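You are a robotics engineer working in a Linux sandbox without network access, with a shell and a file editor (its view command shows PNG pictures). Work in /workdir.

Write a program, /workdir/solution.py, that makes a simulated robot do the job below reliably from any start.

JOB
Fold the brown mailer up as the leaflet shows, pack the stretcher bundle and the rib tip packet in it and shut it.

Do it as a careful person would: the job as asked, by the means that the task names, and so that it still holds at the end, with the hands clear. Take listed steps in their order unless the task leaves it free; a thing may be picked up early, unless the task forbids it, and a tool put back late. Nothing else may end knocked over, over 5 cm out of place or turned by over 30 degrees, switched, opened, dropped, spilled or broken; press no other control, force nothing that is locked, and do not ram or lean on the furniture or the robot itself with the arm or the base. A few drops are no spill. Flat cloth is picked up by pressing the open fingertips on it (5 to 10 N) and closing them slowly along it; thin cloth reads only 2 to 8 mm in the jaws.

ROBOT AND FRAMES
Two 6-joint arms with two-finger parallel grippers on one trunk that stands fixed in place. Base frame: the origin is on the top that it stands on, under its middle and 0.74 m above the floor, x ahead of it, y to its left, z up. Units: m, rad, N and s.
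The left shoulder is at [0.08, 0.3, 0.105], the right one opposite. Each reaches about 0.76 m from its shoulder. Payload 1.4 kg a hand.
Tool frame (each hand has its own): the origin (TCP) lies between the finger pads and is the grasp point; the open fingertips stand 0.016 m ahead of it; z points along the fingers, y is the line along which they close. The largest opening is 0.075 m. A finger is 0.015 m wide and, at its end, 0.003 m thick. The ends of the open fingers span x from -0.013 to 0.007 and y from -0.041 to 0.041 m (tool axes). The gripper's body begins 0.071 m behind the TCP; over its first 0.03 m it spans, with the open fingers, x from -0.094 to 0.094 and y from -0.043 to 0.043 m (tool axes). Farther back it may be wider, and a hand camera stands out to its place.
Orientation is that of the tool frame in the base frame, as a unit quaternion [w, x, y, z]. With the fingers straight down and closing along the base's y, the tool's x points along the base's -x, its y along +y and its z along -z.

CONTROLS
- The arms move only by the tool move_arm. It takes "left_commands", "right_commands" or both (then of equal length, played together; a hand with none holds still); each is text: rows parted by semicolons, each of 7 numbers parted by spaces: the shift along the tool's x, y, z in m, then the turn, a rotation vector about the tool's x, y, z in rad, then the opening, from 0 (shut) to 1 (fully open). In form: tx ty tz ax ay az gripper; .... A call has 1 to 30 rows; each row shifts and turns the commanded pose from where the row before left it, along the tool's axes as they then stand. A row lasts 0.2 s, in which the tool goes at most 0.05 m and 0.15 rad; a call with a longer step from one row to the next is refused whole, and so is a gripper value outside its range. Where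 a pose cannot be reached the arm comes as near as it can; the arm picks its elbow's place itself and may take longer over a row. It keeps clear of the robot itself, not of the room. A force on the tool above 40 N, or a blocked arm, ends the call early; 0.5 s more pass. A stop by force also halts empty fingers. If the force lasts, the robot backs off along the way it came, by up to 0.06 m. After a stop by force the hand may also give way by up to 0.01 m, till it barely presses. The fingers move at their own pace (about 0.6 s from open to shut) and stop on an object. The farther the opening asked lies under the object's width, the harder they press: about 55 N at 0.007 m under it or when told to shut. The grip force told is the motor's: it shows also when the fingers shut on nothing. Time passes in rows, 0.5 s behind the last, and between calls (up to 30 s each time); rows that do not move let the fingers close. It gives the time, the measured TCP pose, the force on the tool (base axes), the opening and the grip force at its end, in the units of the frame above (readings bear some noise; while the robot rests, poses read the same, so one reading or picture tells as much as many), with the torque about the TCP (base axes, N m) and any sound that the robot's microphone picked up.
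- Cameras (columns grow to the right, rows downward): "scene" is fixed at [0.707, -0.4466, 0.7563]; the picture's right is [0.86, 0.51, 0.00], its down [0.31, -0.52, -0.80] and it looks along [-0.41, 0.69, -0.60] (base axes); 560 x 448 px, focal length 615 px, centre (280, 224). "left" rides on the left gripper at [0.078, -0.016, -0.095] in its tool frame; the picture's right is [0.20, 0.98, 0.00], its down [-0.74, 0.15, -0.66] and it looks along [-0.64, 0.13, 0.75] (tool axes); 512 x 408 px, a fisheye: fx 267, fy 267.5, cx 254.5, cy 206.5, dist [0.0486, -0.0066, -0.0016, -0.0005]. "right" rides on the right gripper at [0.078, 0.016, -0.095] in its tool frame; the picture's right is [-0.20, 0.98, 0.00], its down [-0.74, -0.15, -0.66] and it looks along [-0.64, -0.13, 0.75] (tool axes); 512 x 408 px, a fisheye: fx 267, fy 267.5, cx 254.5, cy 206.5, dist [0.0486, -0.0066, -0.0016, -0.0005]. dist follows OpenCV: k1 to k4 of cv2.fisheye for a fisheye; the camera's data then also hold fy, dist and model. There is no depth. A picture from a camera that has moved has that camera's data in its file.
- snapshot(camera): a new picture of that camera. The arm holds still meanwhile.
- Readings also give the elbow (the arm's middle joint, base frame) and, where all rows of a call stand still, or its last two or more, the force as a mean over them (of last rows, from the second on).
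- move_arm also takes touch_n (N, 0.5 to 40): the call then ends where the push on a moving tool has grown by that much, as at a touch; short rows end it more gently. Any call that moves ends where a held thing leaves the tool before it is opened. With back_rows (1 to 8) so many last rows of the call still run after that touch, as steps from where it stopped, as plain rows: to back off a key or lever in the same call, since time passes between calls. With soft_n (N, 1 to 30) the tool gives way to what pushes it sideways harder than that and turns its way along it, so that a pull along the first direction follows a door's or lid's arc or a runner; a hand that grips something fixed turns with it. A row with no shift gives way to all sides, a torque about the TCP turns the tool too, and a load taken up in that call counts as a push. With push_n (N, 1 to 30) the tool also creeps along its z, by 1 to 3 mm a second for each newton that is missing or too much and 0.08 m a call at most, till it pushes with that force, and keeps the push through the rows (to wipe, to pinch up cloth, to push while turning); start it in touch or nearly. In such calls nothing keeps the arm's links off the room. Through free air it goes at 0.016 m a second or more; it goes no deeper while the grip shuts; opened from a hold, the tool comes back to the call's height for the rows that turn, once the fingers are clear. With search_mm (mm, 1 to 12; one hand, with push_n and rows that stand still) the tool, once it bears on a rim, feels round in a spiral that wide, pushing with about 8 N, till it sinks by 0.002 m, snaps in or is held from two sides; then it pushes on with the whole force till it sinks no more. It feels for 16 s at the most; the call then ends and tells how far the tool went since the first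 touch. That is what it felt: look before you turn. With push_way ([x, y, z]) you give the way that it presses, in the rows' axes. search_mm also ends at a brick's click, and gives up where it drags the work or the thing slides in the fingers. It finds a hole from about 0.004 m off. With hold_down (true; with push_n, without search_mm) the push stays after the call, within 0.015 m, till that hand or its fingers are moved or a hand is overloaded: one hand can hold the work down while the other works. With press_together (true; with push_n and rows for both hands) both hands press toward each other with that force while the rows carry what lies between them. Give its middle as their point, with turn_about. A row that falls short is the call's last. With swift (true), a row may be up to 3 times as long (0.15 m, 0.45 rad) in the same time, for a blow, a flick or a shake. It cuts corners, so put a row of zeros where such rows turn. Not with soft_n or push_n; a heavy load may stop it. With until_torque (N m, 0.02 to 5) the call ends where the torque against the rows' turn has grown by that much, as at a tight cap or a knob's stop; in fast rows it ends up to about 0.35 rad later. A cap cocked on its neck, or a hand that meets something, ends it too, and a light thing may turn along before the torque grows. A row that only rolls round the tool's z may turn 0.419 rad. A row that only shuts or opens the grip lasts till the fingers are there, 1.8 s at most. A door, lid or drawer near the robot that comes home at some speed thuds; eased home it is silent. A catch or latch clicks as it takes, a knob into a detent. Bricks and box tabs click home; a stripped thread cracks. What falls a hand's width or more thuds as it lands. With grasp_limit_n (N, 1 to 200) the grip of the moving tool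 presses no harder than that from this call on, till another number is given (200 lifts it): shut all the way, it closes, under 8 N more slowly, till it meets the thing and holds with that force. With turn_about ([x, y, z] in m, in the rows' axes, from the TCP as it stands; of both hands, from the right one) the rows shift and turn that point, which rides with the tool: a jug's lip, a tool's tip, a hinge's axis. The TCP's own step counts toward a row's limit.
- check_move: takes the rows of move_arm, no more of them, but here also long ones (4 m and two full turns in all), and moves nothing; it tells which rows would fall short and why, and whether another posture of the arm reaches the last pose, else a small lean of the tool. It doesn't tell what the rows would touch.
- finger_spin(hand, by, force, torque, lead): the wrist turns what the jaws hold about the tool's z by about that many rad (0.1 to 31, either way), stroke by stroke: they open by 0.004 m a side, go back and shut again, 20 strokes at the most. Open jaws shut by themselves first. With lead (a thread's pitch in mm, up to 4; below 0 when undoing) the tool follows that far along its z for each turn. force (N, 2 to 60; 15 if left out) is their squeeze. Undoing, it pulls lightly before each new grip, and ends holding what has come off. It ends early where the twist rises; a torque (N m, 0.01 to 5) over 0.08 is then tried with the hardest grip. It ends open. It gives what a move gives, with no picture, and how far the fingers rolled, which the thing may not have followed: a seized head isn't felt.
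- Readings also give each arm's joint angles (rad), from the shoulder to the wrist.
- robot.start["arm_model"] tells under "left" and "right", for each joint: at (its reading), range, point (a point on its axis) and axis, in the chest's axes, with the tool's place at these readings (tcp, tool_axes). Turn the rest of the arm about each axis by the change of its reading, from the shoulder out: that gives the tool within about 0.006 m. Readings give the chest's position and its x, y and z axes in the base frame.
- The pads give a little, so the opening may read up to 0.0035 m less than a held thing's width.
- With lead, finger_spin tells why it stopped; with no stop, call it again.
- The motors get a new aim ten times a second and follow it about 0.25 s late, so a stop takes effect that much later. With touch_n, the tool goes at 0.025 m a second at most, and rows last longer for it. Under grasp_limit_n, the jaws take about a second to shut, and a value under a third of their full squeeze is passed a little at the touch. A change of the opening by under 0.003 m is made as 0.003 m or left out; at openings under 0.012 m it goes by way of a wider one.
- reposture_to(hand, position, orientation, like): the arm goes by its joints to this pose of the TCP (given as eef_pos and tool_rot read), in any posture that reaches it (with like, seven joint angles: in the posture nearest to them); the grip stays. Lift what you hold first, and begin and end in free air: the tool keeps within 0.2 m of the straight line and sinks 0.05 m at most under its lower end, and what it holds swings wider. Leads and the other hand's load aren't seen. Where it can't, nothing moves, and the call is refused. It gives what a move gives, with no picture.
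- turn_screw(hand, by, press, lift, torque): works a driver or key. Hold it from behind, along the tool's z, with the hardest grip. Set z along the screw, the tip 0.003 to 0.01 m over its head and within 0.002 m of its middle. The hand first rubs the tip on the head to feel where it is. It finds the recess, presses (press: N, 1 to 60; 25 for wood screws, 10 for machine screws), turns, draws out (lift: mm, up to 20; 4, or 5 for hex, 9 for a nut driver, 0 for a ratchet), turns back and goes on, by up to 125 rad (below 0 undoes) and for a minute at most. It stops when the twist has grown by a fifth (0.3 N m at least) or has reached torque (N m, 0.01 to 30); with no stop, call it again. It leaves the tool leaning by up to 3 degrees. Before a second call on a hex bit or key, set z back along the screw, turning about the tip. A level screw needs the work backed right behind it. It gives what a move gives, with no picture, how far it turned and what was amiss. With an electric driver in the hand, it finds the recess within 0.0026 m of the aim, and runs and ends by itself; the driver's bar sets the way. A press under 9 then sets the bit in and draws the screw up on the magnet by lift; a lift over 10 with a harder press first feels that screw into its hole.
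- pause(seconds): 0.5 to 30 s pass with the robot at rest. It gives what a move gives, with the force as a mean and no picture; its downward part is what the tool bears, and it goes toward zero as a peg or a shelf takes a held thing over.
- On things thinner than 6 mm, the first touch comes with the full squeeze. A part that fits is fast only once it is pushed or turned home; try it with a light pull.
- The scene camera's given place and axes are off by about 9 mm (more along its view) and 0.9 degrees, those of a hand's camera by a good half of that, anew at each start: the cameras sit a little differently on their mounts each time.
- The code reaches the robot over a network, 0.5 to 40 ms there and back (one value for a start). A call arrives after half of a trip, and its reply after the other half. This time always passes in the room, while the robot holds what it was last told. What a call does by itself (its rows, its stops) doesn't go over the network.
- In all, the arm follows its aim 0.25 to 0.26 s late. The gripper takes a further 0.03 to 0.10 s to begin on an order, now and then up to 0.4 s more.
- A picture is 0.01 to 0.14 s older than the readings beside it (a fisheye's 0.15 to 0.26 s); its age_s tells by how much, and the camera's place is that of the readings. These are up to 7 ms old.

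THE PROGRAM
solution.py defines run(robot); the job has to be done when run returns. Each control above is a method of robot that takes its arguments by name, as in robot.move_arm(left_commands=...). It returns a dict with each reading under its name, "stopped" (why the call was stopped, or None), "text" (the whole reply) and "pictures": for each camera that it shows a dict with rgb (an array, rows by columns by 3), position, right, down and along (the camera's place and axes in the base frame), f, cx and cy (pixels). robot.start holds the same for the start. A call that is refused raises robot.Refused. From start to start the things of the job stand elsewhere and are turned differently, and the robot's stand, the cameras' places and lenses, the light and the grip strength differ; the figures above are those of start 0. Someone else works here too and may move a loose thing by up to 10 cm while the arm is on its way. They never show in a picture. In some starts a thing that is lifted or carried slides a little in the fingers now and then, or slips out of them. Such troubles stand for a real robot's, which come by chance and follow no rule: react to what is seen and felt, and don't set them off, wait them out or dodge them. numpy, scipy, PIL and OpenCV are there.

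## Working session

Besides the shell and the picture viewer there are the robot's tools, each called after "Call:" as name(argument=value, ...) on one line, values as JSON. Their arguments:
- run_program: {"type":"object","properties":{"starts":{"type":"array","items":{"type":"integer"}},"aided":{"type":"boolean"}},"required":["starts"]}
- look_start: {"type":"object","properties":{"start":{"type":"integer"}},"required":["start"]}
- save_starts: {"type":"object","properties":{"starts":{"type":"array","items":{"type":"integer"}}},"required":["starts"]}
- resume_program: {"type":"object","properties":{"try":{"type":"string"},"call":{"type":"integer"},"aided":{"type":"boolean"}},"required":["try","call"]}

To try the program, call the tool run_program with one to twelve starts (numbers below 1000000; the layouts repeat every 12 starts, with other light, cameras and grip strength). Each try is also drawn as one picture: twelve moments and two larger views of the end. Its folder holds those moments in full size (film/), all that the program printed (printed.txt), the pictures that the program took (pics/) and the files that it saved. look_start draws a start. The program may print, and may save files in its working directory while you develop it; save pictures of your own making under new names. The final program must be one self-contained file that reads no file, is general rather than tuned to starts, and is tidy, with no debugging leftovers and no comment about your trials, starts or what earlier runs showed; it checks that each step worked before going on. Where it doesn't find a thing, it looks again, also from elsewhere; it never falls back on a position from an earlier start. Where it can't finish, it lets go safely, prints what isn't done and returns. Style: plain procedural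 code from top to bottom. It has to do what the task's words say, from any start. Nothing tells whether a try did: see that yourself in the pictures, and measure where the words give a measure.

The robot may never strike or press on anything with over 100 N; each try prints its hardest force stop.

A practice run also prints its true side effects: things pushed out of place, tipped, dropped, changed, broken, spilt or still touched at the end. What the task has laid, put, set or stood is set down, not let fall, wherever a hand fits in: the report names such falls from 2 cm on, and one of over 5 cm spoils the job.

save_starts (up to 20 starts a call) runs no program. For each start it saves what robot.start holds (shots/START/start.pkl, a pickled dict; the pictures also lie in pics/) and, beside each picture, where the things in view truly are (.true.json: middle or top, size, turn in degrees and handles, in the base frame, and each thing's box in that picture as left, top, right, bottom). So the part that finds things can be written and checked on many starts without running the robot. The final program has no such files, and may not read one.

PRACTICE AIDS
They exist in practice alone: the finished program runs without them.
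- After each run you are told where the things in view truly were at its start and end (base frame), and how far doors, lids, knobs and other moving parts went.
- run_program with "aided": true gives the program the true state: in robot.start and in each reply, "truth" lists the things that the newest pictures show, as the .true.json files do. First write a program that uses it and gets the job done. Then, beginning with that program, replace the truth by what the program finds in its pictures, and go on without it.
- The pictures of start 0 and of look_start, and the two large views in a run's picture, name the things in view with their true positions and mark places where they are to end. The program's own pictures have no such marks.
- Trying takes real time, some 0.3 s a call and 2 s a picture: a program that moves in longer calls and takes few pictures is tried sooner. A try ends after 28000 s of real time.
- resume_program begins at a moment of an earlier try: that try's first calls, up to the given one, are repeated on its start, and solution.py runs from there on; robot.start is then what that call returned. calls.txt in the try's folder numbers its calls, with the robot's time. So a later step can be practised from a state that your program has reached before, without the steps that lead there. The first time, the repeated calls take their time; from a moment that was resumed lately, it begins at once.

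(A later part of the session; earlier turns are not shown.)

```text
truly, at the end (base frame, m): brown mailer middle [0.268, -0.046, 0.002], turned 81.0 degrees; stretcher bundle middle [0.123, 0.602, 0.018], turned 104.0 degrees; brown mailer inside top [0.264, -0.046, 0.003], turned 81.0 degrees; rib tip packet middle [0.154, 0.462, 0.019], turned 15.0 degrees; brown mailer right wall top middle [0.284, 0.05, 0.065], turned to 88.8 degrees (shut 90.0, open 0.0); brown mailer right lid wing middle [0.23, 0.074, 0.117], turned to 1.0 degrees (shut 90.0, open 0.0); brown mailer right outer wall middle [0.284, 0.053, 0.033], turned to 89.6 degrees (shut 90.0, open 0.0); brown mailer lid middle [0.212, -0.037, 0.117], turned to -1.5 degrees (shut 90.0, open 0.0); brown mailer front wall middle [0.321, -0.055, 0.033], turned to 89.3 degrees (shut 90.0, open 0.0); brown mailer back wall middle [0.214, -0.037, 0.033], turned to 89.2 degrees (shut 90.0, open 0.0); brown mailer tuck flap middle [0.198, -0.035, 0.195], turned to -21.7 degrees (shut 90.0, open 0.0); brown mailer left wall top middle [0.252, -0.143, 0.065], turned to 81.2 degrees (shut 90.0, open 0.0); brown mailer left inner wall middle [0.253, -0.139, 0.035], turned to 98.0 degrees (shut 90.0, open 0.0); brown mailer left front ear middle [0.282, -0.147, 0.032], turned to 89.5 degrees (shut 90.0, open 0.0); brown mailer left back ear middle [0.222, -0.138, 0.032], turned to 89.5 degrees (shut 90.0, open 0.0); brown mailer left outer wall middle [0.252, -0.146, 0.033], turned to 89.6 degrees (shut 90.0, open 0.0)
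truly, parts that move: brown mailer right inner wall turns from 90 (shut) to 0 (open) degrees: 0 at the start, 0 to 108.6 on the way, 91.3 at the end; brown mailer right front ear turns from 90 (shut) to 0 (open) degrees: -0 at the start, -27.8 to 172 on the way, 89.5 at the end; brown mailer right wall top turns from 90 (shut) to 0 (open) degrees: 0 at the start, 0 to 99.4 on the way, 88.8 at the end; brown mailer right outer wall turns from 90 (shut) to 0 (open) degrees: -0 at the start, -0.8 to 90.4 on the way, 89.6 at the end; brown mailer right back ear turns from 90 (shut) to 0 (open) degrees: 0 at the start, -2.9 to 172 on the way, 89.5 at the end; brown mailer front wall turns from 90 (shut) to 0 (open) degrees: 0 at the start, -2.7 to 147.9 on the way, 89.3 at the end; brown mailer back wall turns from 90 (shut) to 0 (open) degrees: -0 at the start, -0.7 to 142.9 on the way, 89.2 at the end; brown mailer right lid wing turns from 90 (shut) to 0 (open) degrees: 0 at the start, 0 to 1.4 on the way, 1 at the end
FAILED in the left side wall: RuntimeError('enough') 297 ['105 the front wall: the fold of the front has not held.', '262 the left side wall: the side wall did not click home.', '297 the left side wall: the side wall did not click home.']

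start 27: the program ran to its end; ended at 587 s after 248 calls; force stops 2, the hardest at 44 N; side effects: spares box flap is still touched; spares box right back ear is still touched; spares box left inner is still touched; picture: runs/073_start27/film.png
truly, at the start (base frame, m): brown mailer middle [0.202, 0.228, 0.002], turned 82.0 degrees; stretcher bundle middle [0.144, 0.534, 0.018], turned -124.0 degrees; brown mailer inside top [0.198, 0.228, 0.003], turned 82.0 degrees; rib tip packet middle [0.228, 0.649, 0.019], turned 147.0 degrees; brown mailer right front ear middle [0.302, 0.337, 0.002], turned to -0.0 degrees (shut 90.0, open 0.0); brown mailer front wall middle [0.286, 0.216, 0.002], turned to 0.0 degrees (shut 90.0, open 0.0); brown mailer right outer wall middle [0.22, 0.359, 0.002], turned to -0.0 degrees (shut 90.0, open 0.0); brown mailer right wall top middle [0.225, 0.394, 0.002], turned to 0.0 degrees (shut 90.0, open 0.0); brown mailer right inner wall middle [0.229, 0.428, 0.002], turned to 0.0 degrees (shut 90.0, open 0.0); brown mailer left front ear middle [0.269, 0.096, 0.002], turned to -0.0 degrees (shut 90.0, open 0.0); brown mailer right back ear middle [0.135, 0.36, 0.002], turned to 0.0 degrees (shut 90.0, open 0.0); brown mailer back wall middle [0.117, 0.24, 0.002], turned to -0.0 degrees (shut 90.0, open 0.0); brown mailer left outer wall middle [0.184, 0.097, 0.002], turned to -0.0 degrees (shut 90.0, open 0.0); brown mailer left wall top middle [0.179, 0.062, 0.002], turned to 0.0 degrees (shut 90.0, open 0.0); brown mailer left back ear middle [0.102, 0.119, 0.002], turned to 0.0 degrees (shut 90.0, open 0.0); brown mailer left inner wall middle [0.174, 0.028, 0.002], turned to 0.0 degrees (shut 90.0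, open 0.0)
truly, at the end (base frame, m): brown mailer middle [0.286, 0.027, 0.002], turned 58.0 degrees; stretcher bundle middle [0.144, 0.534, 0.018], turned -124.0 degrees; brown mailer inside top [0.283, 0.029, 0.003], turned 58.0 degrees; rib tip packet middle [0.228, 0.649, 0.019], turned 147.0 degrees; brown mailer right back ear middle [0.303, 0.159, 0.032], turned to -1.7 degrees (shut 90.0, open 0.0); brown mailer left inner wall middle [0.232, -0.062, 0.064], turned to 44.4 degrees (shut 90.0, open 0.0); brown mailer left wall top middle [0.215, -0.089, 0.055], turned to 71.2 degrees (shut 90.0, open 0.0); brown mailer left back ear middle [0.208, -0.04, 0.033], turned to 88.2 degrees (shut 90.0, open 0.0); brown mailer left outer wall middle [0.223, -0.075, 0.027], turned to 53.3 degrees (shut 90.0, open 0.0); brown mailer left front ear middle [0.262, -0.072, 0.032], turned to 92.1 degrees (shut 90.0, open 0.0); brown mailer left lid wing middle [0.176, -0.038, 0.117], turned to 1.3 degrees (shut 90.0, open 0.0); brown mailer right lid wing middle [0.294, 0.154, 0.117], turned to -1.2 degrees (shut 90.0, open 0.0); brown mailer right outer wall middle [0.356, 0.139, 0.002], turned to 0.6 degrees (shut 90.0, open 0.0); brown mailer right wall top middle [0.375, 0.169, 0.002], turned to 1.0 degrees (shut 90.0, open 0.0); brown mailer right inner wall middle [0.393, 0.198, 0.004], turned to 1.1 degrees (shut 90.0, open 0.0); brown mailer right front ear middle [0.401, 0.098, 0.031], turned to -11.8 degrees (shut 90.0, open 0.0)
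truly, parts that move: brown mailer right front ear turns from 90 (shut) to 0 (open) degrees: -0 at the start, -28.2 to 0.1 on the way, -11.8 at the end; brown mailer front wall turns from 90 (shut) to 0 (open) degrees: 0 at the start, -2.4 to 148.5 on the way, 88.9 at the end; brown mailer right outer wall turns from 90 (shut) to 0 (open) degrees: -0 at the start, -0.6 to 11.6 on the way, 0.6 at the end; brown mailer right wall top turns from 90 (shut) to 0 (open) degrees: 0 at the start, 0 to 8.6 on the way, 1 at the end; brown mailer right inner wall turns from 90 (shut) to 0 (open) degrees: 0 at the start, 0 to 4.9 on the way, 1.1 at the end; brown mailer left front ear turns from 90 (shut) to 0 (open) degrees: -0 at the start, -28.2 to 172 on the way, 92.1 at the end; brown mailer right back ear turns from 90 (shut) to 0 (open) degrees: 0 at the start, -3.9 to 4.1 on the way, -1.7 at the end; brown mailer back wall turns from 90 (shut) to 0 (open) degrees: -0 at the start, -0.1 to 142.9 on the way, 87.7 at the end
FAILED in the right side wall: RuntimeError('enough') 248 ['200 the right side wall: the side wall did not click home.', '223 the right side wall: a move ended early: stopped in row 3 (right hand): the force on the tool passed its limit at 44 N (the readings are from after the stop); the commanded pose is now the measured one.', '248 the right side wall: a move ended early: stopped in row 3 (right hand): the force on the tool passed its limit at 44 N (the readings are from after the stop); the commanded pose is now the measured one.']

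start 28: the program ran to its end; ended at 277 s after 110 calls; force stops 0; side effects: none; picture: runs/073_start28/film.png
truly, at the start (base frame, m): brown mailer middle [0.231, 0.214, 0.002], turned 75.0 degrees; stretcher bundle middle [0.092, 0.596, 0.018], turned 126.0 degrees; brown mailer inside top [0.227, 0.215, 0.003], turned 75.0 degrees; rib tip packet middle [0.172, 0.478, 0.019], turned 37.0 degrees; brown mailer right front ear middle [0.344, 0.31, 0.002], turned to -0.0 degrees (shut 90.0, open 0.0); brown mailer front wall middle [0.314, 0.192, 0.002], turned to 0.0 degrees (shut 90.0, open 0.0); brown mailer right outer wall middle [0.265, 0.342, 0.002], turned to -0.0 degrees (shut 90.0, open 0.0); brown mailer right wall top middle [0.274, 0.376, 0.002], turned to 0.0 degrees (shut 90.0, open 0.0); brown mailer right inner wall middle [0.283, 0.409, 0.002], turned to 0.0 degrees (shut 90.0, open 0.0); brown mailer right back ear middle [0.181, 0.353, 0.002], turned to 0.0 degrees (shut 90.0, open 0.0); brown mailer left front ear middle [0.281, 0.075, 0.002], turned to -0.0 degrees (shut 90.0, open 0.0); brown mailer back wall middle [0.148, 0.236, 0.002], turned to -0.0 degrees (shut 90.0, open 0.0); brown mailer left outer wall middle [0.197, 0.086, 0.002], turned to -0.0 degrees (shut 90.0, open 0.0); brown mailer right lid wing middle [0.096, 0.366, 0.002], turned to 0.0 degrees (shut 90.0, open 0.0); brown mailer left wall top middle [0.188, 0.052, 0.002], turned to 0.0 degrees (shut 90.0, open 0.0); brown mailer left back ear middle [0.119, 0.118, 0.002], turned to 0.0 degrees (shut 90.0, open 0.0)
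truly, at the end (base frame, m): brown mailer middle [0.288, 0.139, 0.002], turned 89.0 degrees; stretcher bundle middle [0.092, 0.596, 0.018], turned 126.0 degrees; brown mailer inside top [0.284, 0.139, 0.003], turned 89.0 degrees; rib tip packet middle [0.172, 0.478, 0.019], turned 37.0 degrees; brown mailer right front ear middle [0.349, 0.259, 0.032], turned to -13.5 degrees (shut 90.0, open 0.0); brown mailer front wall middle [0.343, 0.139, 0.033], turned to 88.7 degrees (shut 90.0, open 0.0); brown mailer right outer wall middle [0.289, 0.272, 0.002], turned to 0.6 degrees (shut 90.0, open 0.0); brown mailer right wall top middle [0.29, 0.306, 0.002], turned to 0.0 degrees (shut 90.0, open 0.0); brown mailer right inner wall middle [0.29, 0.341, 0.003], turned to 0.0 degrees (shut 90.0, open 0.0); brown mailer right back ear middle [0.205, 0.261, 0.002], turned to 1.1 degrees (shut 90.0, open 0.0); brown mailer back wall middle [0.202, 0.14, 0.002], turned to -0.0 degrees (shut 90.0, open 0.0); brown mailer left front ear middle [0.347, 0.018, 0.032], turned to -13.5 degrees (shut 90.0, open 0.0); brown mailer left outer wall middle [0.287, 0.007, 0.002], turned to 0.2 degrees (shut 90.0, open 0.0); brown mailer right lid wing middle [0.119, 0.253, 0.002], turned to 1.2 degrees (shut 90.0, open 0.0); brown mailer lid middle [0.119, 0.141, 0.002], turned to -0.0 degrees (shut 90.0, open 0.0); brown mailer left wall top middle [0.287, -0.028, 0.002], turned to -0.1 degrees (shut 90.0, open 0.0)
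truly, parts that move: brown mailer right front ear turns from 90 (shut) to 0 (open) degrees: -0 at the start, -27.8 to 0.1 on the way, -13.5 at the end; brown mailer front wall turns from 90 (shut) to 0 (open) degrees: 0 at the start, -2.5 to 148.4 on the way, 88.7 at the end; brown mailer right outer wall turns from 90 (shut) to 0 (open) degrees: -0 at the start, -0.7 to 0.7 on the way, 0.6 at the end; brown mailer right wall top turns from 90 (shut) to 0 (open) degrees: 0 at the start, 0 to 0 on the way, 0 at the end; brown mailer right inner wall turns from 90 (shut) to 0 (open) degrees: 0 at the start, 0 to 0 on the way, 0 at the end; brown mailer right back ear turns from 90 (shut) to 0 (open) degrees: 0 at the start, 0 to 1.2 on the way, 1.1 at the end; brown mailer left front ear turns from 90 (shut) to 0 (open) degrees: -0 at the start, -27.8 to 0.2 on the way, -13.5 at the end; brown mailer back wall turns from 90 (shut) to 0 (open) degrees: -0 at the start, -0 to 4 on the way, -0 at the end
FAILED in the back wall: RuntimeError('enough') 110 ['100 the back wall: a move ended early: row 20 (row 20: joint 4 at its end (1 is at the shoulder); short by 0.008 m and 0.052 rad).', '105 the back wall: a move ended early: row 1 (row 1: joint 4 at its end (1 is at the shoulder); short by 0.01 m and 0.052 rad).', '110 the back wall: a move ended early: row 2 (row 2: joint 4 at its end (1 is at the shoulder); short by 0.015 m and 0.087 rad).']

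start 29: the program ran to its end; ended at 690 s after 285 calls; force stops 0; side effects: spares box front is still touched; picture: runs/073_start29/film.png
truly, at the start (base frame, m): brown mailer middle [0.166, 0.118, 0.002], turned 87.0 degrees; stretcher bundle middle [0.071, 0.634, 0.018], turned 77.0 degrees; brown mailer inside top [0.162, 0.118, 0.003], turned 87.0 degrees; rib tip packet middle [0.034, 0.496, 0.019], turned -12.0 degrees; brown mailer right front ear middle [0.258, 0.234, 0.002], turned to -0.0 degrees (shut 90.0, open 0.0); brown mailer right inner wall middle [0.178, 0.319, 0.002], turned to 0.0 degrees (shut 90.0, open 0.0); brown mailer right wall top middle [0.176, 0.285, 0.002], turned to 0.0 degrees (shut 90.0, open 0.0); brown mailer right outer wall middle [0.174, 0.25, 0.002], turned to -0.0 degrees (shut 90.0, open 0.0); brown mailer front wall middle [0.251, 0.113, 0.002], turned to 0.0 degrees (shut 90.0, open 0.0); brown mailer right back ear middle [0.09, 0.244, 0.002], turned to 0.0 degrees (shut 90.0, open 0.0); brown mailer left inner wall middle [0.154, -0.084, 0.002], turned to 0.0 degrees (shut 90.0, open 0.0); brown mailer left front ear middle [0.243, -0.008, 0.002], turned to -0.0 degrees (shut 90.0, open 0.0); brown mailer left wall top middle [0.156, -0.049, 0.002], turned to 0.0 degrees (shut 90.0, open 0.0); brown mailer back wall middle [0.081, 0.123, 0.002], turned to -0.0 degrees (shut 90.0, open 0.0); brown mailer left outer wall middle [0.158, -0.015, 0.002], turned to -0.0 degrees (shut 90.0, open 0.0); brown mailer right lid wing middle [0.004, 0.24, 0.002], turned to 0.0 degrees (shut 90.0, open 0.0)
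truly, at the end (base frame, m): brown mailer middle [0.228, -0.048, 0.002], turned 75.0 degrees; stretcher bundle middle [0.071, 0.634, 0.018], turned 77.0 degrees; brown mailer inside top [0.224, -0.047, 0.004], turned 75.0 degrees; rib tip packet middle [0.034, 0.496, 0.019], turned -12.0 degrees; brown mailer front wall middle [0.281, -0.062, 0.033], turned to 89.6 degrees (shut 90.0, open 0.0); brown mailer left front ear middle [0.232, -0.151, 0.032], turned to 89.5 degrees (shut 90.0, open 0.0); brown mailer left inner wall middle [0.204, -0.139, 0.035], turned to 95.0 degrees (shut 90.0, open 0.0); brown mailer left wall top middle [0.203, -0.143, 0.066], turned to 84.3 degrees (shut 90.0, open 0.0); brown mailer left outer wall middle [0.202, -0.146, 0.034], turned to 89.6 degrees (shut 90.0, open 0.0); brown mailer left back ear middle [0.173, -0.135, 0.033], turned to 89.5 degrees (shut 90.0, open 0.0); brown mailer back wall middle [0.176, -0.034, 0.035], turned to 89.0 degrees (shut 90.0, open 0.0); brown mailer lid middle [0.175, -0.034, 0.119], turned to -0.6 degrees (shut 90.0, open 0.0); brown mailer left lid wing middle [0.146, -0.143, 0.119], turned to 1.1 degrees (shut 90.0, open 0.0); brown mailer right front ear middle [0.283, 0.039, 0.032], turned to 86.5 degrees (shut 90.0, open 0.0); brown mailer right back ear middle [0.224, 0.054, 0.033], turned to 89.8 degrees (shut 90.0, open 0.0); brown mailer tuck flap middle [0.174, -0.034, 0.199], turned to -0.2 degrees (shut 90.0, open 0.0)
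truly, parts that move: brown mailer right front ear turns from 90 (shut) to 0 (open) degrees: -0 at the start, -27.8 to 172 on the way, 86.5 at the end; brown mailer right inner wall turns from 90 (shut) to 0 (open) degrees: 0 at the start, 0 to 7.6 on the way, 1.5 at the end; brown mailer right wall top turns from 90 (shut) to 0 (open) degrees: 0 at the start, 0 to 130.5 on the way, 75.8 at the end; brown mailer right outer wall turns from 90 (shut) to 0 (open) degrees: -0 at the start, -0.7 to 10.5 on the way, 3.7 at the end; brown mailer front wall turns from 90 (shut) to 0 (open) degrees: 0 at the start, -2.4 to 148.4 on the way, 89.6 at the end; brown mailer right back ear turns from 90 (shut) to 0 (open) degrees: 0 at the start, -3.6 to 172 on the way, 89.8 at the end; brown mailer left inner wall turns from 90 (shut) to 0 (open) degrees: 0 at the start, 0 to 103.2 on the way, 95 at the end; brown mailer left front ear turns from 90 (shut) to 0 (open) degrees: -0 at the start, -27.8 to 172 on the way, 89.5 at the end
FAILED in the left flap: RuntimeError('enough') 285 ['243 the left flap: the fold of the left outer has not held.', '264 the left flap: the fold of the left outer has not held.', '285 the left flap: the fold of the left outer has not held.']

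start 30: the program ran to its end; ended at 593 s after 236 calls; force stops 0; side effects: spares box front is still touched; picture: runs/073_start30/film.png
truly, at the start (base frame, m): brown mailer middle [0.213, 0.127, 0.002], turned 96.0 degrees; stretcher bundle middle [0.155, 0.599, 0.018], turned 43.0 degrees; brown mailer inside top [0.209, 0.126, 0.003], turned 96.0 degrees; rib tip packet middle [0.048, 0.504, 0.019], turned -46.0 degrees; brown mailer right front ear middle [0.284, 0.257, 0.002], turned to -0.0 degrees (shut 90.0, open 0.0); brown mailer front wall middle [0.298, 0.136, 0.002], turned to 0.0 degrees (shut 90.0, open 0.0); brown mailer right outer wall middle [0.199, 0.258, 0.002], turned to -0.0 degrees (shut 90.0, open 0.0); brown mailer right wall top middle [0.195, 0.293, 0.002], turned to 0.0 degrees (shut 90.0, open 0.0); brown mailer right inner wall middle [0.191, 0.327, 0.002], turned to 0.0 degrees (shut 90.0, open 0.0); brown mailer left inner wall middle [0.235, -0.074, 0.002], turned to 0.0 degrees (shut 90.0, open 0.0); brown mailer right back ear middle [0.116, 0.238, 0.002], turned to 0.0 degrees (shut 90.0, open 0.0); brown mailer left front ear middle [0.31, 0.015, 0.002], turned to -0.0 degrees (shut 90.0, open 0.0); brown mailer left wall top middle [0.232, -0.04, 0.002], turned to 0.0 degrees (shut 90.0, open 0.0); brown mailer back wall middle [0.128, 0.117, 0.002], turned to -0.0 degrees (shut 90.0, open 0.0); brown mailer left outer wall middle [0.228, -0.005, 0.002], turned to -0.0 degrees (shut 90.0, open 0.0); brown mailer right lid wing middle [0.032, 0.22, 0.002], turned to 0.0 degrees (shut 90.0, open 0.0)
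truly, at the end (base frame, m): brown mailer middle [0.273, -0.031, 0.002], turned 78.0 degrees; stretcher bundle middle [0.155, 0.599, 0.018], turned 43.0 degrees; brown mailer inside top [0.269, -0.03, 0.003], turned 78.0 degrees; rib tip packet middle [0.048, 0.504, 0.019], turned -46.0 degrees; brown mailer right wall top middle [0.309, 0.132, 0.002], turned to 0.9 degrees (shut 90.0, open 0.0); brown mailer front wall middle [0.326, -0.043, 0.033], turned to 90.2 degrees (shut 90.0, open 0.0); brown mailer right inner wall middle [0.316, 0.166, 0.003], turned to 1.0 degrees (shut 90.0, open 0.0); brown mailer right outer wall middle [0.302, 0.098, 0.002], turned to 0.2 degrees (shut 90.0, open 0.0); brown mailer left inner wall middle [0.253, -0.123, 0.035], turned to 97.5 degrees (shut 90.0, open 0.0); brown mailer left wall top middle [0.252, -0.126, 0.065], turned to 81.7 degrees (shut 90.0, open 0.0); brown mailer left outer wall middle [0.251, -0.13, 0.033], turned to 89.6 degrees (shut 90.0, open 0.0); brown mailer right front ear middle [0.323, 0.054, 0.032], turned to 98.6 degrees (shut 90.0, open 0.0); brown mailer right back ear middle [0.263, 0.068, 0.032], turned to 97.0 degrees (shut 90.0, open 0.0); brown mailer right lid wing middle [0.242, 0.091, 0.117], turned to 0.3 degrees (shut 90.0, open 0.0); brown mailer back wall middle [0.22, -0.019, 0.033], turned to 88.9 degrees (shut 90.0, open 0.0); brown mailer lid middle [0.217, -0.019, 0.117], turned to -0.8 degrees (shut 90.0, open 0.0)
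truly, parts that move: brown mailer right front ear turns from 90 (shut) to 0 (open) degrees: -0 at the start, -27.8 to 172 on the way, 98.6 at the end; brown mailer front wall turns from 90 (shut) to 0 (open) degrees: 0 at the start, -3.2 to 148.2 on the way, 90.2 at the end; brown mailer right outer wall turns from 90 (shut) to 0 (open) degrees: -0 at the start, -0.8 to 10.9 on the way, 0.2 at the end; brown mailer right wall top turns from 90 (shut) to 0 (open) degrees: 0 at the start, 0 to 7.7 on the way, 0.9 at the end; brown mailer right inner wall turns from 90 (shut) to 0 (open) degrees: 0 at the start, 0 to 5 on the way, 1 at the end; brown mailer left inner wall turns from 90 (shut) to 0 (open) degrees: 0 at the start, 0 to 99.4 on the way, 97.5 at the end; brown mailer right back ear turns from 90 (shut) to 0 (open) degrees: 0 at the start, -2.3 to 172 on the way, 97 at the end; brown mailer left front ear turns from 90 (shut) to 0 (open) degrees: -0 at the start, -27.8 to 172 on the way, 89.5 at the end
FAILED in the left ears: RuntimeError('enough') 236 ['190 the left ears: a move ended early: row 9 (row 9: joint 4 at its end (1 is at the shoulder); short by 0.008 m and 0.0 rad).', '213 the left ears: a move ended early: row 9 (row 9: joint 4 at its end (1 is at the shoulder); short by 0.009 m and 0.0 rad).', '236 the left ears: a move ended early: row 9 (row 9: joint 4 at its end (1 is at the shoulder); short by 0.016 m and 0.0 rad).']

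start 31: the program ran to its end; ended at 478 s after 181 calls; force stops 0; side effects: none; picture: runs/073_start31/film.png
truly, at the start (base frame, m): brown mailer middle [0.179, 0.129, 0.002], turned 113.0 degrees; stretcher bundle middle [0.109, 0.504, 0.018], turned -178.0 degrees; brown mailer inside top [0.176, 0.128, 0.003], turned 113.0 degrees; rib tip packet middle [0.252, 0.505, 0.019], turned 93.0 degrees; brown mailer right front ear middle [0.21, 0.274, 0.002], turned to -0.0 degrees (shut 90.0, open 0.0); brown mailer front wall middle [0.258, 0.162, 0.002], turned to 0.0 degrees (shut 90.0, open 0.0); brown mailer left front ear middle [0.304, 0.05, 0.002], turned to -0.0 degrees (shut 90.0, open 0.0); brown mailer right outer wall middle [0.128, 0.251, 0.002], turned to -0.0 degrees (shut 90.0, open 0.0); brown mailer left inner wall middle [0.258, -0.056, 0.002], turned to 0.0 degrees (shut 90.0, open 0.0); brown mailer right wall top middle [0.114, 0.283, 0.002], turned to 0.0 degrees (shut 90.0, open 0.0); brown mailer right inner wall middle [0.101, 0.315, 0.002], turned to 0.0 degrees (shut 90.0, open 0.0); brown mailer left wall top middle [0.244, -0.025, 0.002], turned to 0.0 degrees (shut 90.0, open 0.0); goods board middle [0.154, 0.504, 0.005], turned 90.0 degrees; brown mailer left outer wall middle [0.231, 0.007, 0.002], turned to -0.0 degrees (shut 90.0, open 0.0); brown mailer right back ear middle [0.055, 0.208, 0.002], turned to 0.0 degrees (shut 90.0, open 0.0); brown mailer back wall middle [0.1, 0.096, 0.002], turned to -0.0 degrees (shut 90.0, open 0.0)
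truly, at the end (base frame, m): brown mailer middle [0.299, 0.041, 0.002], turned 64.0 degrees; stretcher bundle middle [0.109, 0.504, 0.018], turned -178.0 degrees; brown mailer inside top [0.296, 0.043, 0.003], turned 64.0 degrees; brown mailer right lid wing middle [0.227, 0.203, 0.075], turned to 0.8 degrees (shut 90.0, open 0.0); brown mailer right back ear middle [0.29, 0.181, 0.026], turned to -0.3 degrees (shut 90.0, open 0.0); brown mailer right wall top middle [0.374, 0.191, 0.005], turned to 1.2 degrees (shut 90.0, open 0.0); brown mailer right inner wall middle [0.389, 0.221, 0.007], turned to 1.3 degrees (shut 90.0, open 0.0); brown mailer right outer wall middle [0.358, 0.16, 0.003], turned to 2.5 degrees (shut 90.0, open 0.0); brown mailer lid middle [0.176, 0.103, 0.075], turned to -31.2 degrees (shut 90.0, open 0.0); brown mailer back wall middle [0.235, 0.073, 0.028], turned to 55.5 degrees (shut 90.0, open 0.0); brown mailer right front ear middle [0.407, 0.122, 0.031], turned to -13.6 degrees (shut 90.0, open 0.0); brown mailer tuck flap middle [0.111, 0.135, 0.107], turned to -1.3 degrees (shut 90.0, open 0.0); brown mailer front wall middle [0.348, 0.017, 0.033], turned to 88.3 degrees (shut 90.0, open 0.0); goods board middle [0.154, 0.504, 0.005], turned 90.0 degrees; brown mailer left back ear middle [0.209, -0.024, 0.04], turned to 86.5 degrees (shut 90.0, open 0.0); brown mailer left lid wing middle [0.127, 0.001, 0.077], turned to 6.3 degrees (shut 90.0, open 0.0)
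truly, parts that move: brown mailer right front ear turns from 90 (shut) to 0 (open) degrees: -0 at the start, -27.8 to 0.2 on the way, -13.6 at the end; brown mailer front wall turns from 90 (shut) to 0 (open) degrees: 0 at the start, -2.5 to 147.9 on the way, 88.3 at the end; brown mailer left front ear turns from 90 (shut) to 0 (open) degrees: -0 at the start, -27.8 to 172 on the way, 92.1 at the end; brown mailer right outer wall turns from 90 (shut) to 0 (open) degrees: -0 at the start, -0.6 to 15.4 on the way, 2.5 at the end; brown mailer left inner wall turns from 90 (shut) to 0 (open) degrees: 0 at the start, 0 to 12.9 on the way, 1.4 at the end; brown mailer right wall top turns from 90 (shut) to 0 (open) degrees: 0 at the start, 0 to 8.4 on the way, 1.2 at the end; brown mailer right inner wall turns from 90 (shut) to 0 (open) degrees: 0 at the start, 0 to 4.5 on the way, 1.3 at the end; brown mailer left wall top turns from 90 (shut) to 0 (open) degrees: 0 at the start, -0.2 to 47.3 on the way, 25.4 at the end
FAILED in the right side wall: RuntimeError('enough') 181 ['104 the back wall: the mailer is not where it should be.', "176 the right side wall: a move ended early: row 13 (row 13: the arm would meet the robot's body; short by 0.007 m and 0.035 rad).", "181 the right side wall: a move ended early: row 1 (row 1: the arm would meet the robot's body; short by 0.004 m and 0.017 rad)."]

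start 32: the program ran to its end; ended at 751 s after 322 calls; force stops 0; side effects: none; picture: runs/073_start32/film.png
truly, at the start (base frame, m): brown mailer middle [0.236, 0.198, 0.002], turned 77.0 degrees; stretcher bundle middle [0.196, 0.577, 0.018], turned 160.0 degrees; brown mailer inside top [0.232, 0.199, 0.003], turned 77.0 degrees; rib tip packet middle [0.329, 0.523, 0.019], turned 71.0 degrees; goods board middle [0.238, 0.56, 0.005], turned 68.0 degrees; white tray middle [-0.145, 0.665, 0.015], turned 90.0 degrees; brown mailer right lid wing middle [0.097, 0.347, 0.002], turned to 0.0 degrees (shut 90.0, open 0.0); brown mailer right inner wall middle [0.283, 0.395, 0.002], turned to 0.0 degrees (shut 90.0, open 0.0); brown mailer right back ear middle [0.182, 0.336, 0.002], turned to 0.0 degrees (shut 90.0, open 0.0); brown mailer right wall top middle [0.275, 0.361, 0.002], turned to 0.0 degrees (shut 90.0, open 0.0); brown mailer right outer wall middle [0.267, 0.327, 0.002], turned to -0.0 degrees (shut 90.0, open 0.0); brown mailer left inner wall middle [0.19, 0.002, 0.002], turned to 0.0 degrees (shut 90.0, open 0.0); buffer spring middle [0.1, 1.025, 0.022], turned 90.0 degrees; red rosette middle [0.165, 1.025, 0.021], turned 90.0 degrees; brown mailer left front ear middle [0.29, 0.061, 0.002], turned to -0.0 degrees (shut 90.0, open 0.0); brown mailer left wall top middle [0.197, 0.036, 0.002], turned to 0.0 degrees (shut 90.0, open 0.0)
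truly, at the end (base frame, m): brown mailer middle [0.266, -0.044, 0.002], turned 80.0 degrees; stretcher bundle middle [0.196, 0.577, 0.018], turned 160.0 degrees; brown mailer inside top [0.262, -0.044, 0.003], turned 80.0 degrees; rib tip packet middle [0.329, 0.523, 0.019], turned 71.0 degrees; brown mailer right wall top middle [0.283, 0.052, 0.065], turned to 88.7 degrees (shut 90.0, open 0.0); brown mailer right lid wing middle [0.23, 0.076, 0.117], turned to 0.9 degrees (shut 90.0, open 0.0); brown mailer right inner wall middle [0.282, 0.048, 0.034], turned to 90.6 degrees (shut 90.0, open 0.0); brown mailer right outer wall middle [0.283, 0.055, 0.033], turned to 89.6 degrees (shut 90.0, open 0.0); brown mailer lid middle [0.211, -0.035, 0.117], turned to -1.0 degrees (shut 90.0, open 0.0); brown mailer back wall middle [0.213, -0.035, 0.033], turned to 89.3 degrees (shut 90.0, open 0.0); brown mailer front wall middle [0.32, -0.054, 0.033], turned to 89.3 degrees (shut 90.0, open 0.0); brown mailer tuck flap middle [0.206, -0.034, 0.197], turned to -4.9 degrees (shut 90.0, open 0.0); brown mailer left wall top middle [0.25, -0.141, 0.065], turned to 82.6 degrees (shut 90.0, open 0.0); brown mailer left inner wall middle [0.25, -0.137, 0.034], turned to 96.7 degrees (shut 90.0, open 0.0); brown mailer left back ear middle [0.22, -0.136, 0.032], turned to 89.5 degrees (shut 90.0, open 0.0); brown mailer left front ear middle [0.28, -0.146, 0.032], turned to 89.5 degrees (shut 90.0, open 0.0)
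truly, parts that move: brown mailer right lid wing turns from 90 (shut) to 0 (open) degrees: 0 at the start, 0 to 1.3 on the way, 0.9 at the end; brown mailer right inner wall turns from 90 (shut) to 0 (open) degrees: 0 at the start, 0 to 111 on the way, 90.6 at the end; brown mailer right back ear turns from 90 (shut) to 0 (open) degrees: 0 at the start, -2.6 to 172 on the way, 89.5 at the end; brown mailer right wall top turns from 90 (shut) to 0 (open) degrees: 0 at the start, -0.1 to 98.1 on the way, 88.7 at the end; brown mailer right outer wall turns from 90 (shut) to 0 (open) degrees: -0 at the start, -0.7 to 90.4 on the way, 89.6 at the end; brown mailer left inner wall turns from 90 (shut) to 0 (open) degrees: 0 at the start, 0 to 109.1 on the way, 96.7 at the end; brown mailer left front ear turns from 90 (shut) to 0 (open) degrees: -0 at the start, -26.6 to 172 on the way, 89.5 at the end; brown mailer left wall top turns from 90 (shut) to 0 (open) degrees: 0 at the start, -0.2 to 99.5 on the way, 82.6 at the end
FAILED in the left side wall: RuntimeError('enough') 322 ['252 the left side wall: the side wall did not click home.', '287 the left side wall: the side wall did not click home.', '322 the left side wall: the side wall did not click home.']

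start 33: the program ran to its end; ended at 562 s after 241 calls; force stops 1, the hardest at 42 N; side effects: spares board was pushed out of place; spares box flap is still touched; spares box right back ear is still touched; spares box left inner is still touched; picture: runs/073_start33/film.png
truly, at the start (base frame, m): brown mailer middle [0.242, 0.159, 0.002], turned 69.0 degrees; stretcher bundle middle [0.211, 0.468, 0.018], turned -124.0 degrees; brown mailer inside top [0.238, 0.16, 0.003], turned 69.0 degrees; rib tip packet middle [0.296, 0.584, 0.019], turned 147.0 degrees; brown mailer right front ear middle [0.364, 0.242, 0.002], turned to -0.0 degrees (shut 90.0, open 0.0); brown mailer right wall top middle [0.302, 0.315, 0.002], turned to 0.0 degrees (shut 90.0, open 0.0); brown mailer right inner wall middle [0.314, 0.347, 0.002], turned to 0.0 degrees (shut 90.0, open 0.0); brown mailer right outer wall middle [0.289, 0.282, 0.002], turned to -0.0 degrees (shut 90.0, open 0.0); brown mailer front wall middle [0.322, 0.128, 0.002], turned to 0.0 degrees (shut 90.0, open 0.0); brown mailer right back ear middle [0.207, 0.302, 0.002], turned to 0.0 degrees (shut 90.0, open 0.0); brown mailer back wall middle [0.162, 0.189, 0.002], turned to -0.0 degrees (shut 90.0, open 0.0); goods board middle [0.238, 0.505, 0.005], turned 144.0 degrees; brown mailer right lid wing middle [0.124, 0.324, 0.002], turned to 0.0 degrees (shut 90.0, open 0.0); brown mailer left front ear middle [0.278, 0.015, 0.002], turned to -0.0 degrees (shut 90.0, open 0.0); brown mailer lid middle [0.084, 0.219, 0.002], turned to -0.0 degrees (shut 90.0, open 0.0); brown mailer left outer wall middle [0.195, 0.035, 0.002], turned to -0.0 degrees (shut 90.0, open 0.0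)
truly, at the end (base frame, m): brown mailer middle [0.29, 0.032, 0.002], turned 55.0 degrees; stretcher bundle middle [0.251, 0.5, 0.018], turned -113.0 degrees; brown mailer inside top [0.287, 0.034, 0.003], turned 55.0 degrees; rib tip packet middle [0.312, 0.629, 0.019], turned 158.0 degrees; brown mailer right back ear middle [0.313, 0.164, 0.032], turned to -4.7 degrees (shut 90.0, open 0.0); brown mailer left inner wall middle [0.231, -0.054, 0.064], turned to 59.1 degrees (shut 90.0, open 0.0); brown mailer left wall top middle [0.212, -0.08, 0.056], turned to 59.1 degrees (shut 90.0, open 0.0); brown mailer left front ear middle [0.261, -0.066, 0.033], turned to 91.4 degrees (shut 90.0, open 0.0); brown mailer left back ear middle [0.209, -0.03, 0.033], turned to 92.1 degrees (shut 90.0, open 0.0); brown mailer left outer wall middle [0.222, -0.066, 0.028], turned to 54.0 degrees (shut 90.0, open 0.0); brown mailer right lid wing middle [0.307, 0.158, 0.118], turned to 1.1 degrees (shut 90.0, open 0.0); brown mailer left lid wing middle [0.178, -0.027, 0.118], turned to 0.5 degrees (shut 90.0, open 0.0); brown mailer right outer wall middle [0.366, 0.141, 0.002], turned to 0.7 degrees (shut 90.0, open 0.0); brown mailer right wall top middle [0.386, 0.169, 0.003], turned to 1.0 degrees (shut 90.0, open 0.0); brown mailer right inner wall middle [0.405, 0.197, 0.004], turned to 1.1 degrees (shut 90.0, open 0.0); brown mailer lid middle [0.242, 0.066, 0.118], turned to -1.6 degrees (shut 90.0, open 0.0)
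truly, parts that move: brown mailer right front ear turns from 90 (shut) to 0 (open) degrees: -0 at the start, -27.8 to 0.3 on the way, -13.1 at the end; brown mailer right wall top turns from 90 (shut) to 0 (open) degrees: 0 at the start, -0.1 to 9 on the way, 1 at the end; brown mailer right inner wall turns from 90 (shut) to 0 (open) degrees: 0 at the start, 0 to 4.9 on the way, 1.1 at the end; brown mailer right outer wall turns from 90 (shut) to 0 (open) degrees: -0 at the start, -1 to 12.4 on the way, 0.7 at the end; brown mailer front wall turns from 90 (shut) to 0 (open) degrees: 0 at the start, -3.4 to 148.2 on the way, 87.4 at the end; brown mailer right back ear turns from 90 (shut) to 0 (open) degrees: 0 at the start, -4.7 to 5 on the way, -4.7 at the end; brown mailer back wall turns from 90 (shut) to 0 (open) degrees: -0 at the start, -0.6 to 143.3 on the way, 86.9 at the end; brown mailer right lid wing turns from 90 (shut) to 0 (open) degrees: 0 at the start, -0.1 to 1.3 on the way, 1.1 at the end
FAILED in the right side wall: RuntimeError('enough') 241 ["181 the right side wall: a move ended early: row 1 (row 1: the arm can't take that pose from this posture; short by 0.0 m and 0.052 rad).", '216 the right side wall: the side wall did not click home.', '241 the right side wall: a move ended early: stopped in row 3 (right hand): the force on the tool passed its limit at 42 N (the readings are from after the stop); the commanded pose is now the measured one.']

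start 34: the program ran to its end; ended at 413 s after 157 calls; force stops 0; side effects: none; picture: runs/073_start34/film.png
truly, at the start (base frame, m): brown mailer middle [0.238, -0.134, 0.002], turned 110.0 degrees; stretcher bundle middle [0.125, 0.153, 0.018], turned -172.0 degrees; brown mailer inside top [0.234, -0.135, 0.003], turned 110.0 degrees; rib tip packet middle [0.267, 0.168, 0.019], turned 99.0 degrees; brown mailer left front ear middle [0.359, -0.219, 0.002], turned to -0.0 degrees (shut 90.0, open 0.0); brown mailer left inner wall middle [0.307, -0.323, 0.002], turned to 0.0 degrees (shut 90.0, open 0.0); brown mailer left wall top middle [0.295, -0.291, 0.002], turned to 0.0 degrees (shut 90.0, open 0.0); brown mailer left outer wall middle [0.283, -0.258, 0.002], turned to -0.0 degrees (shut 90.0, open 0.0); brown mailer left back ear middle [0.201, -0.276, 0.002], turned to 0.0 degrees (shut 90.0, open 0.0); brown mailer front wall middle [0.318, -0.104, 0.002], turned to 0.0 degrees (shut 90.0, open 0.0); goods board middle [0.17, 0.158, 0.005], turned 96.0 degrees; brown mailer back wall middle [0.157, -0.163, 0.002], turned to -0.0 degrees (shut 90.0, open 0.0); brown mailer left lid wing middle [0.117, -0.298, 0.002], turned to 0.0 degrees (shut 90.0, open 0.0); brown mailer right front ear middle [0.275, 0.009, 0.002], turned to -0.0 degrees (shut 90.0, open 0.0); brown mailer right inner wall middle [0.169, 0.056, 0.002], turned to 0.0 degrees (shut 90.0, open 0.0); brown mailer lid middle [0.079, -0.192, 0.002], turned to -0.0 degrees (shut 90.0, open 0.0)
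truly, at the end (base frame, m): brown mailer middle [0.579, -0.039, -0.664], turned 64.0 degrees; stretcher bundle middle [0.125, 0.154, 0.018], turned -172.0 degrees; brown mailer inside top [0.583, -0.041, -0.665], turned 64.0 degrees; rib tip packet middle [0.267, 0.168, 0.019], turned 99.0 degrees; red rosette middle [0.115, 0.575, 0.021], turned 90.0 degrees; square blue handle middle [0.115, 0.635, 0.037], turned 90.0 degrees; peg board middle [0.05, 0.605, 0.02], turned 90.0 degrees; top notch middle [0.05, 0.635, 0.016], turned 90.0 degrees; short shaft middle [-0.015, 0.575, 0.097], turned 90.0 degrees; goods board middle [0.17, 0.158, 0.005], turned 96.0 degrees; brown ferrule middle [0.05, 0.875, 0.028], turned 90.0 degrees; peg board middle [0.05, 0.905, 0.011], turned 90.0 degrees; silver top cap middle [0.115, 0.935, 0.023], turned 90.0 degrees
truly, parts that move: brown mailer left front ear turns from 90 (shut) to 0 (open) degrees: -0 at the start, -27.8 to 0.2 on the way, -13.7 at the end; brown mailer left inner wall turns from 90 (shut) to 0 (open) degrees: 0 at the start, 0 to 5.3 on the way, 1 at the end; brown mailer left wall top turns from 90 (shut) to 0 (open) degrees: 0 at the start, 0 to 6 on the way, 1.2 at the end; brown mailer left outer wall turns from 90 (shut) to 0 (open) degrees: -0 at the start, -0.8 to 11.7 on the way, 1.7 at the end; brown mailer left back ear turns from 90 (shut) to 0 (open) degrees: 0 at the start, -1.3 to 4.4 on the way, -1.3 at the end; brown mailer front wall turns from 90 (shut) to 0 (open) degrees: 0 at the start, -2.9 to 148.2 on the way, 81.3 at the end; brown mailer back wall turns from 90 (shut) to 0 (open) degrees: -0 at the start, -0.8 to 142.6 on the way, 65.9 at the end; brown mailer left lid wing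 turns from 90 (shut) to 0 (open) degrees: 0 at the start, 0 to 1.3 on the way, 1.2 at the end
FAILED in the left ears: Failed('a move ended early: row 1 (row 1: joint 4 at its end (1 is at the shoulder); short by 0.013 m and 0.017 rad)') 157 ['117 the back wall: the left hand has no hold of the card.', '149 the left ears: the mailer is not where it should be.']

start 35: the program ran to its end; ended at 498 s after 201 calls; force stops 0; side effects: spares box right back ear is still touched; picture: runs/073_start35/film.png
truly, at the start (base frame, m): brown mailer middle [0.242, 0.194, 0.002], turned 78.0 degrees; stretcher bundle middle [0.154, 0.603, 0.018], turned 115.0 degrees; brown mailer inside top [0.238, 0.195, 0.003], turned 78.0 degrees; rib tip packet middle [0.21, 0.471, 0.019], turned 26.0 degrees; goods board middle [0.172, 0.561, 0.005], turned 23.0 degrees; white tray middle [-0.195, 0.615, 0.015], turned 90.0 degrees; buffer spring middle [0.05, 0.975, 0.022], turned 90.0 degrees; short shaft middle [-0.015, 0.975, 0.097], turned 90.0 degrees; red rosette middle [0.115, 0.975, 0.021], turned 90.0 degrees; brown mailer right lid wing middle [0.1, 0.34, 0.002], turned to 0.0 degrees (shut 90.0, open 0.0); brown mailer right inner wall middle [0.285, 0.391, 0.002], turned to 0.0 degrees (shut 90.0, open 0.0); peg board middle [0.05, 1.005, 0.02], turned 90.0 degrees; brown mailer right back ear middle [0.186, 0.33, 0.002], turned to 0.0 degrees (shut 90.0, open 0.0); brown mailer left inner wall middle [0.199, -0.003, 0.002], turned to 0.0 degrees (shut 90.0, open 0.0); brown mailer right wall top middle [0.278, 0.357, 0.002], turned to 0.0 degrees (shut 90.0, open 0.0); square blue handle middle [0.115, 1.035, 0.037], turned 90.0 degrees
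truly, at the end (base frame, m): brown mailer middle [0.285, 0.04, 0.002], turned 61.0 degrees; stretcher bundle middle [0.154, 0.603, 0.018], turned 115.0 degrees; brown mailer inside top [0.281, 0.042, 0.003], turned 61.0 degrees; rib tip packet middle [0.21, 0.471, 0.019], turned 26.0 degrees; brown mailer right back ear middle [0.294, 0.173, 0.032], turned to -2.7 degrees (shut 90.0, open 0.0); brown mailer left inner wall middle [0.231, -0.056, 0.069], turned to 55.5 degrees (shut 90.0, open 0.0); brown mailer left wall top middle [0.217, -0.082, 0.055], turned to 51.7 degrees (shut 90.0, open 0.0); brown mailer left lid wing middle [0.177, -0.029, 0.117], turned to 1.3 degrees (shut 90.0, open 0.0); brown mailer right lid wing middle [0.286, 0.168, 0.117], turned to -1.3 degrees (shut 90.0, open 0.0); brown mailer right outer wall middle [0.349, 0.155, 0.002], turned to 0.5 degrees (shut 90.0, open 0.0); brown mailer left front ear middle [0.266, -0.061, 0.034], turned to 92.3 degrees (shut 90.0, open 0.0); brown mailer left back ear middle [0.209, -0.031, 0.033], turned to 88.3 degrees (shut 90.0, open 0.0); brown mailer left outer wall middle [0.226, -0.065, 0.027], turned to 51.8 degrees (shut 90.0, open 0.0); brown mailer right wall top middle [0.366, 0.186, 0.002], turned to 1.1 degrees (shut 90.0, open 0.0); brown mailer right inner wall middle [0.383, 0.215, 0.004], turned to 1.1 degrees (shut 90.0, open 0.0); brown mailer lid middle [0.232, 0.069, 0.117], turned to -1.5 degrees (shut 90.0, open 0.0)
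truly, parts that move: brown mailer right lid wing turns from 90 (shut) to 0 (open) degrees: 0 at the start, -1.4 to 1.4 on the way, -1.3 at the end; brown mailer right inner wall turns from 90 (shut) to 0 (open) degrees: 0 at the start, 0 to 4.8 on the way, 1.1 at the end; brown mailer right back ear turns from 90 (shut) to 0 (open) degrees: 0 at the start, -2.7 to 4.4 on the way, -2.7 at the end; brown mailer left inner wall turns from 90 (shut) to 0 (open) degrees: 0 at the start, 0 to 99.3 on the way, 55.5 at the end; brown mailer right wall top turns from 90 (shut) to 0 (open) degrees: 0 at the start, 0 to 8.8 on the way, 1.1 at the end; brown mailer right outer wall turns from 90 (shut) to 0 (open) degrees: -0 at the start, -0.6 to 11.5 on the way, 0.5 at the end; brown mailer right front ear turns from 90 (shut) to 0 (open) degrees: -0 at the start, -26.5 to -0 on the way, -12.7 at the end; brown mailer back wall turns from 90 (shut) to 0 (open) degrees: -0 at the start, -0.3 to 143.3 on the way, 87.6 at the end
FAILED in the right side wall: RuntimeError('enough') 201 ['97 the back wall: the mailer is not where it should be.', '109 the back wall: the mailer is not where it should be.', '201 the right side wall: the side wall did not click home.']
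```

```bash
cd /workdir; sed -n '/3 the right flap done/,$p' runs/073_start24/log.txt | head -64 | cut -c1-170
```

```text
137 == 3 the right flap done t=376 box 258,103,0 th 8 |fw=88 bw=57 Lfe=-13 Rfe=92 Rbe=90 Row=48 Rwt=27?
   place [0. 0. 0.] 0 0
   139 S 298/356 m0.01 moved 5 err [9 2 0] 2.2 Lfe+13
   144 S 378/435 m0.02 moved 1 err [10  2  0] 2.2 Lfe+13
   146 L 82/98 m0.01 moved 4 err [7 0 0] 2.4 Lfe+13 dq [-0.  -0.  -0.  -0.  -0.2  0.3]
147 before pinch box 275,36,0 th -28 |bw=59 | l tip [-72 118  31] err [-1  3  1] 1deg w37.4
149 square box 274,34,2 th -29 |fw=88 bw=87 | l tip [-56 117  33] err [-2  2 -2] 1deg w2.0
   150 S 348/415 m0.02 moved 1 err [ 8  2 -2] 2.0 Lfe+13
   152 R 173/215 m0.02 moved 6 err [ 5  6 -2] 1.3 Lfe+13 dq [-0.2 -0.1 -0.2 -0.7  0.5  0.4]
153 over box 274,34,0 th -28 |Row=90 Rwt=39 Riw=4 | r tip [   5 -100   80] err [3 0 3] 1deg w61.8
154 astride box 271,35,0 th -30 |Lbe=-2 Rwt=99 Riw=37 | r tip [  3 -88  38] err [ 0 -3 10] 1deg w35.1
155 follow [0. 0. 0.] box 271,35,0 th -30 | | r tip [  3 -88  37] err [ 0 -3 10] 1deg w35.1
156 follow [-0.6  1.5 -4.6] box 271,35,0 th -30 |Riw=61 | r tip [  2 -95  31] err [-1 -3  4] 1deg w22.3
157 follow [-0.6  2.2 -6.6] box 271,35,0 th -30 |Rfe=90 Rwt=70 Riw=110 | r tip [   2 -101   31] err [-1 -4  4] 1deg w8.7
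158 squeezed box 271,35,0 th -30 | | r tip [   2 -100   31] err [-1 -4  4] 1deg w8.7
  ! 160 heard click, click
160 rubbed box 271,35,0 th -30 |Rwt=80 Riw=100 | r tip [   3 -103   24] err [ 0 -7 -3] 2deg w9.3
162 eased box 271,35,0 th -30 |fw=86 | r tip [   3 -100   28] err [ 0 -4  1] 1deg w10.4
163 opened box 271,35,0 th -30 | | r tip [   3 -102   28] err [ 0 -6  1] 1deg w22.3
   169 S 243/383 m0.03 moved 3 err [10  2  0] 1.9 Lfe+13 Rwt+9
169 == 4 the right side wall done t=436 box 270,35,0 th -30 |fw=88? bw=88? Lfe=-13 Lbe=-3 Rfe=90? Rbe=90? Row=90? Rwt=81? Riw=99?
   place [0. 0. 0.] 0 0
   171 R 209/292 m0.01 moved 11 err [-1  3  0] 2.6 Lfe+13 Rwt+9 dq [ 0.1 -0.1 -0.1  0.2 -0.5 -0. ]
172 before pinch box 270,35,0 th -30 | | r tip [ 57 -42  37] err [2 1 4] 1deg w37.4
   175 S 297/341 m0.03 moved 12 err [11  1  0] 2.9 Lfe+13 Rwt+9
   177 L 186/225 m0.00 moved 5 err [ 8 -3  0] 0.8 Lfe+13 Rwt+9 dq [-0.1 -0.  -0.1 -0.3  0.1 -0.2]
178 at ear box 260,-27,0 th -17 |fw=90 | l tip [ 78 135  31] err [1 2 3] 1deg w0.0
179 ear box 269,-31,0 th -20 |Lfe=172 | l tip [60 65 38] err [13  1 10] 5deg w0.0
   182 L 61/81 m0.02 moved 4 err [4 4 0] 1.3 Rwt+9 dq [ 0.1 -0.   0.1  0.3 -0.1 -0.4]
183 at ear box 268,-31,0 th -19 |Lfe=91 | l tip [-77 137  25] err [-1  3  2] 1deg w0.0
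184 ear box 260,-32,0 th -15 |bw=89 Lbe=172 | l tip [-58  68  25] err [-12   3   2] 4deg w0.0
   187 S 311/346 m0.03 moved 5 err [11  0  0] 2.7 Rwt+9
   188 S 309/346 m0.03 moved 0 err [12  0  0] 2.8 Lbe+6 Rwt+9
188 == 5 the left ears done t=481 box 261,-32,0 th -16 |fw=90 bw=89 Lfe=91 Lbe=90 Rfe=90? Rbe=90? Row=90 Rwt=81 Riw=99
   place [0. 0. 0.] 0 0
   190 S 310/344 m0.03 moved 17 err [11  1  0] 2.8 Rwt+9
   192 L 149/200 m0.01 moved 10 err [ 1 -1  0] 0.8 Rwt+9 dq [ 0.  -0.1 -0.   0.1 -0.  -0.9]
193 rolled box 264,-41,28 th -18 pitch 1 roll 15 | | r tip [ 59 -54  49] err [4 1 2] 1deg w2.3
195 level box 264,-38,0 th -18 |Low=11 Lwt=6 Liw=6 | l tip [  4 200  13] err [-2  3 -5] 1deg w0.0 | r tip [ 58 -44  34] err [ 2 -1  2] 1deg w2.3
196 curl box 264,-38,0 th -18 |Low=90 Lwt=68 Liw=11 | l tip [ 3 88 62] err [-3  4 -1] 0deg w49.6
   199 S 272/338 m0.04 moved 11 err [11  0  0] 2.3 Rwt+9
199 == 6 the left flap done t=510 box 265,-38,0 th -18 |fw=89 bw=89 Lfe=91 Lbe=90 Low=48 Lwt=33? Rfe=90 Rbe=90? Row=90 Rwt=81 Riw=99
   place [0. 0. 0.] 0 0
   place [0. 0. 0.] 10 -20
   201 S 291/339 m0.04 moved 18 err [11  0  0] 2.8 Rwt+9
   203 L 144/176 m0.01 moved 7 err [4 0 0] -0.1 Rwt+9 dq [-0.  -0.2 -0.1 -0.3 -0.1 -0.6]
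204 over box 266,-34,0 th -9 |Low=90 Lwt=48 Liw=4 | l tip [  3 103  72] err [ 1  2 -5] 0deg w61.5
205 astride box 266,-34,0 th -9 |Lwt=99 Liw=43 | l tip [ 4 84 34] err [ 1 -1  7] 2deg w34.8
206 follow [0. 0. 0.] box 266,-34,0 th -9 | | l tip [ 4 85 34] err [ 1 -1  7] 2deg w34.8
  ! 207 stopped stopped in row 1 (left hand): the held thing left the tool; the commanded pose is now the measured one
208 follow [-0.6  0.  -2.6] box 265,-34,0 th -9 |Liw=61 | l tip [ 3 91 33] err [ 0 -1  7] 0deg w21.7
209 follow [-1.   0.1 -5.2] box 265,-34,0 th -9 |Lwt=69 Liw=111 | l tip [ 2 97 33] err [0 1 6] 1deg w8.4
213 squeezed box 265,-34,0 th -9 |bw=86 l=-6 | l tip [ 2 96 33] err [-1  1  6] 1deg w8.4
215 rubbed box 265,-34,0 th -9 |Lwt=74 Liw=106 | l tip [ 2 97 28] err [-1  1  1] 1deg w9.0
217 eased box 266,-34,0 th -9 |Lwt=76 Liw=103 | l tip [ 4 97 31] err [1 1 4] 0deg w10.7
218 opened box 265,-36,0 th -10 |Riw=98 | l tip [ 4 97 31] err [1 1 4] 0deg w22.6
  ! 221 heard click, click
221 touch box 262,-34,0 th -8 |bw=89 Lwt=81 Liw=99 | l tip [ 9 95 69] err [ 1 -1  8] 1deg w0.0
222 press box 262,-34,0 th -8 |Lwt=92 Liw=89 | l tip [ 8 94 66] err [ 0 -3  3] 1deg w0.0
223 press box 262,-34,0 th -8 |Lwt=94 Liw=87 | l tip [ 7 95 63] err [-1 -2  0] 1deg w0.0
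224 press box 262,-34,0 th -8 | | l tip [ 6 95 59] err [-2 -2 -4] 1deg w0.0
Trouble with the left side wall: the side wall did not click home.
225 FAILED box 262,-32,0 th -8 |fw=89 bw=89 Lfe=90 Lbe=90 Low=90 Lwt=94 Liw=86 Rfe=90? Rbe=90? Row=90? Rwt=81 Riw=98 | l tip [ 8 98 92] err [ 0  1 -3] 1deg w0.0 | r tip [
  ! 227 left hand out of reach, approached as far as the arm can row 4 (row 4: joint 4 at its end (1 is at the shoulder); short by 0.005 m and 0.0 rad)
```

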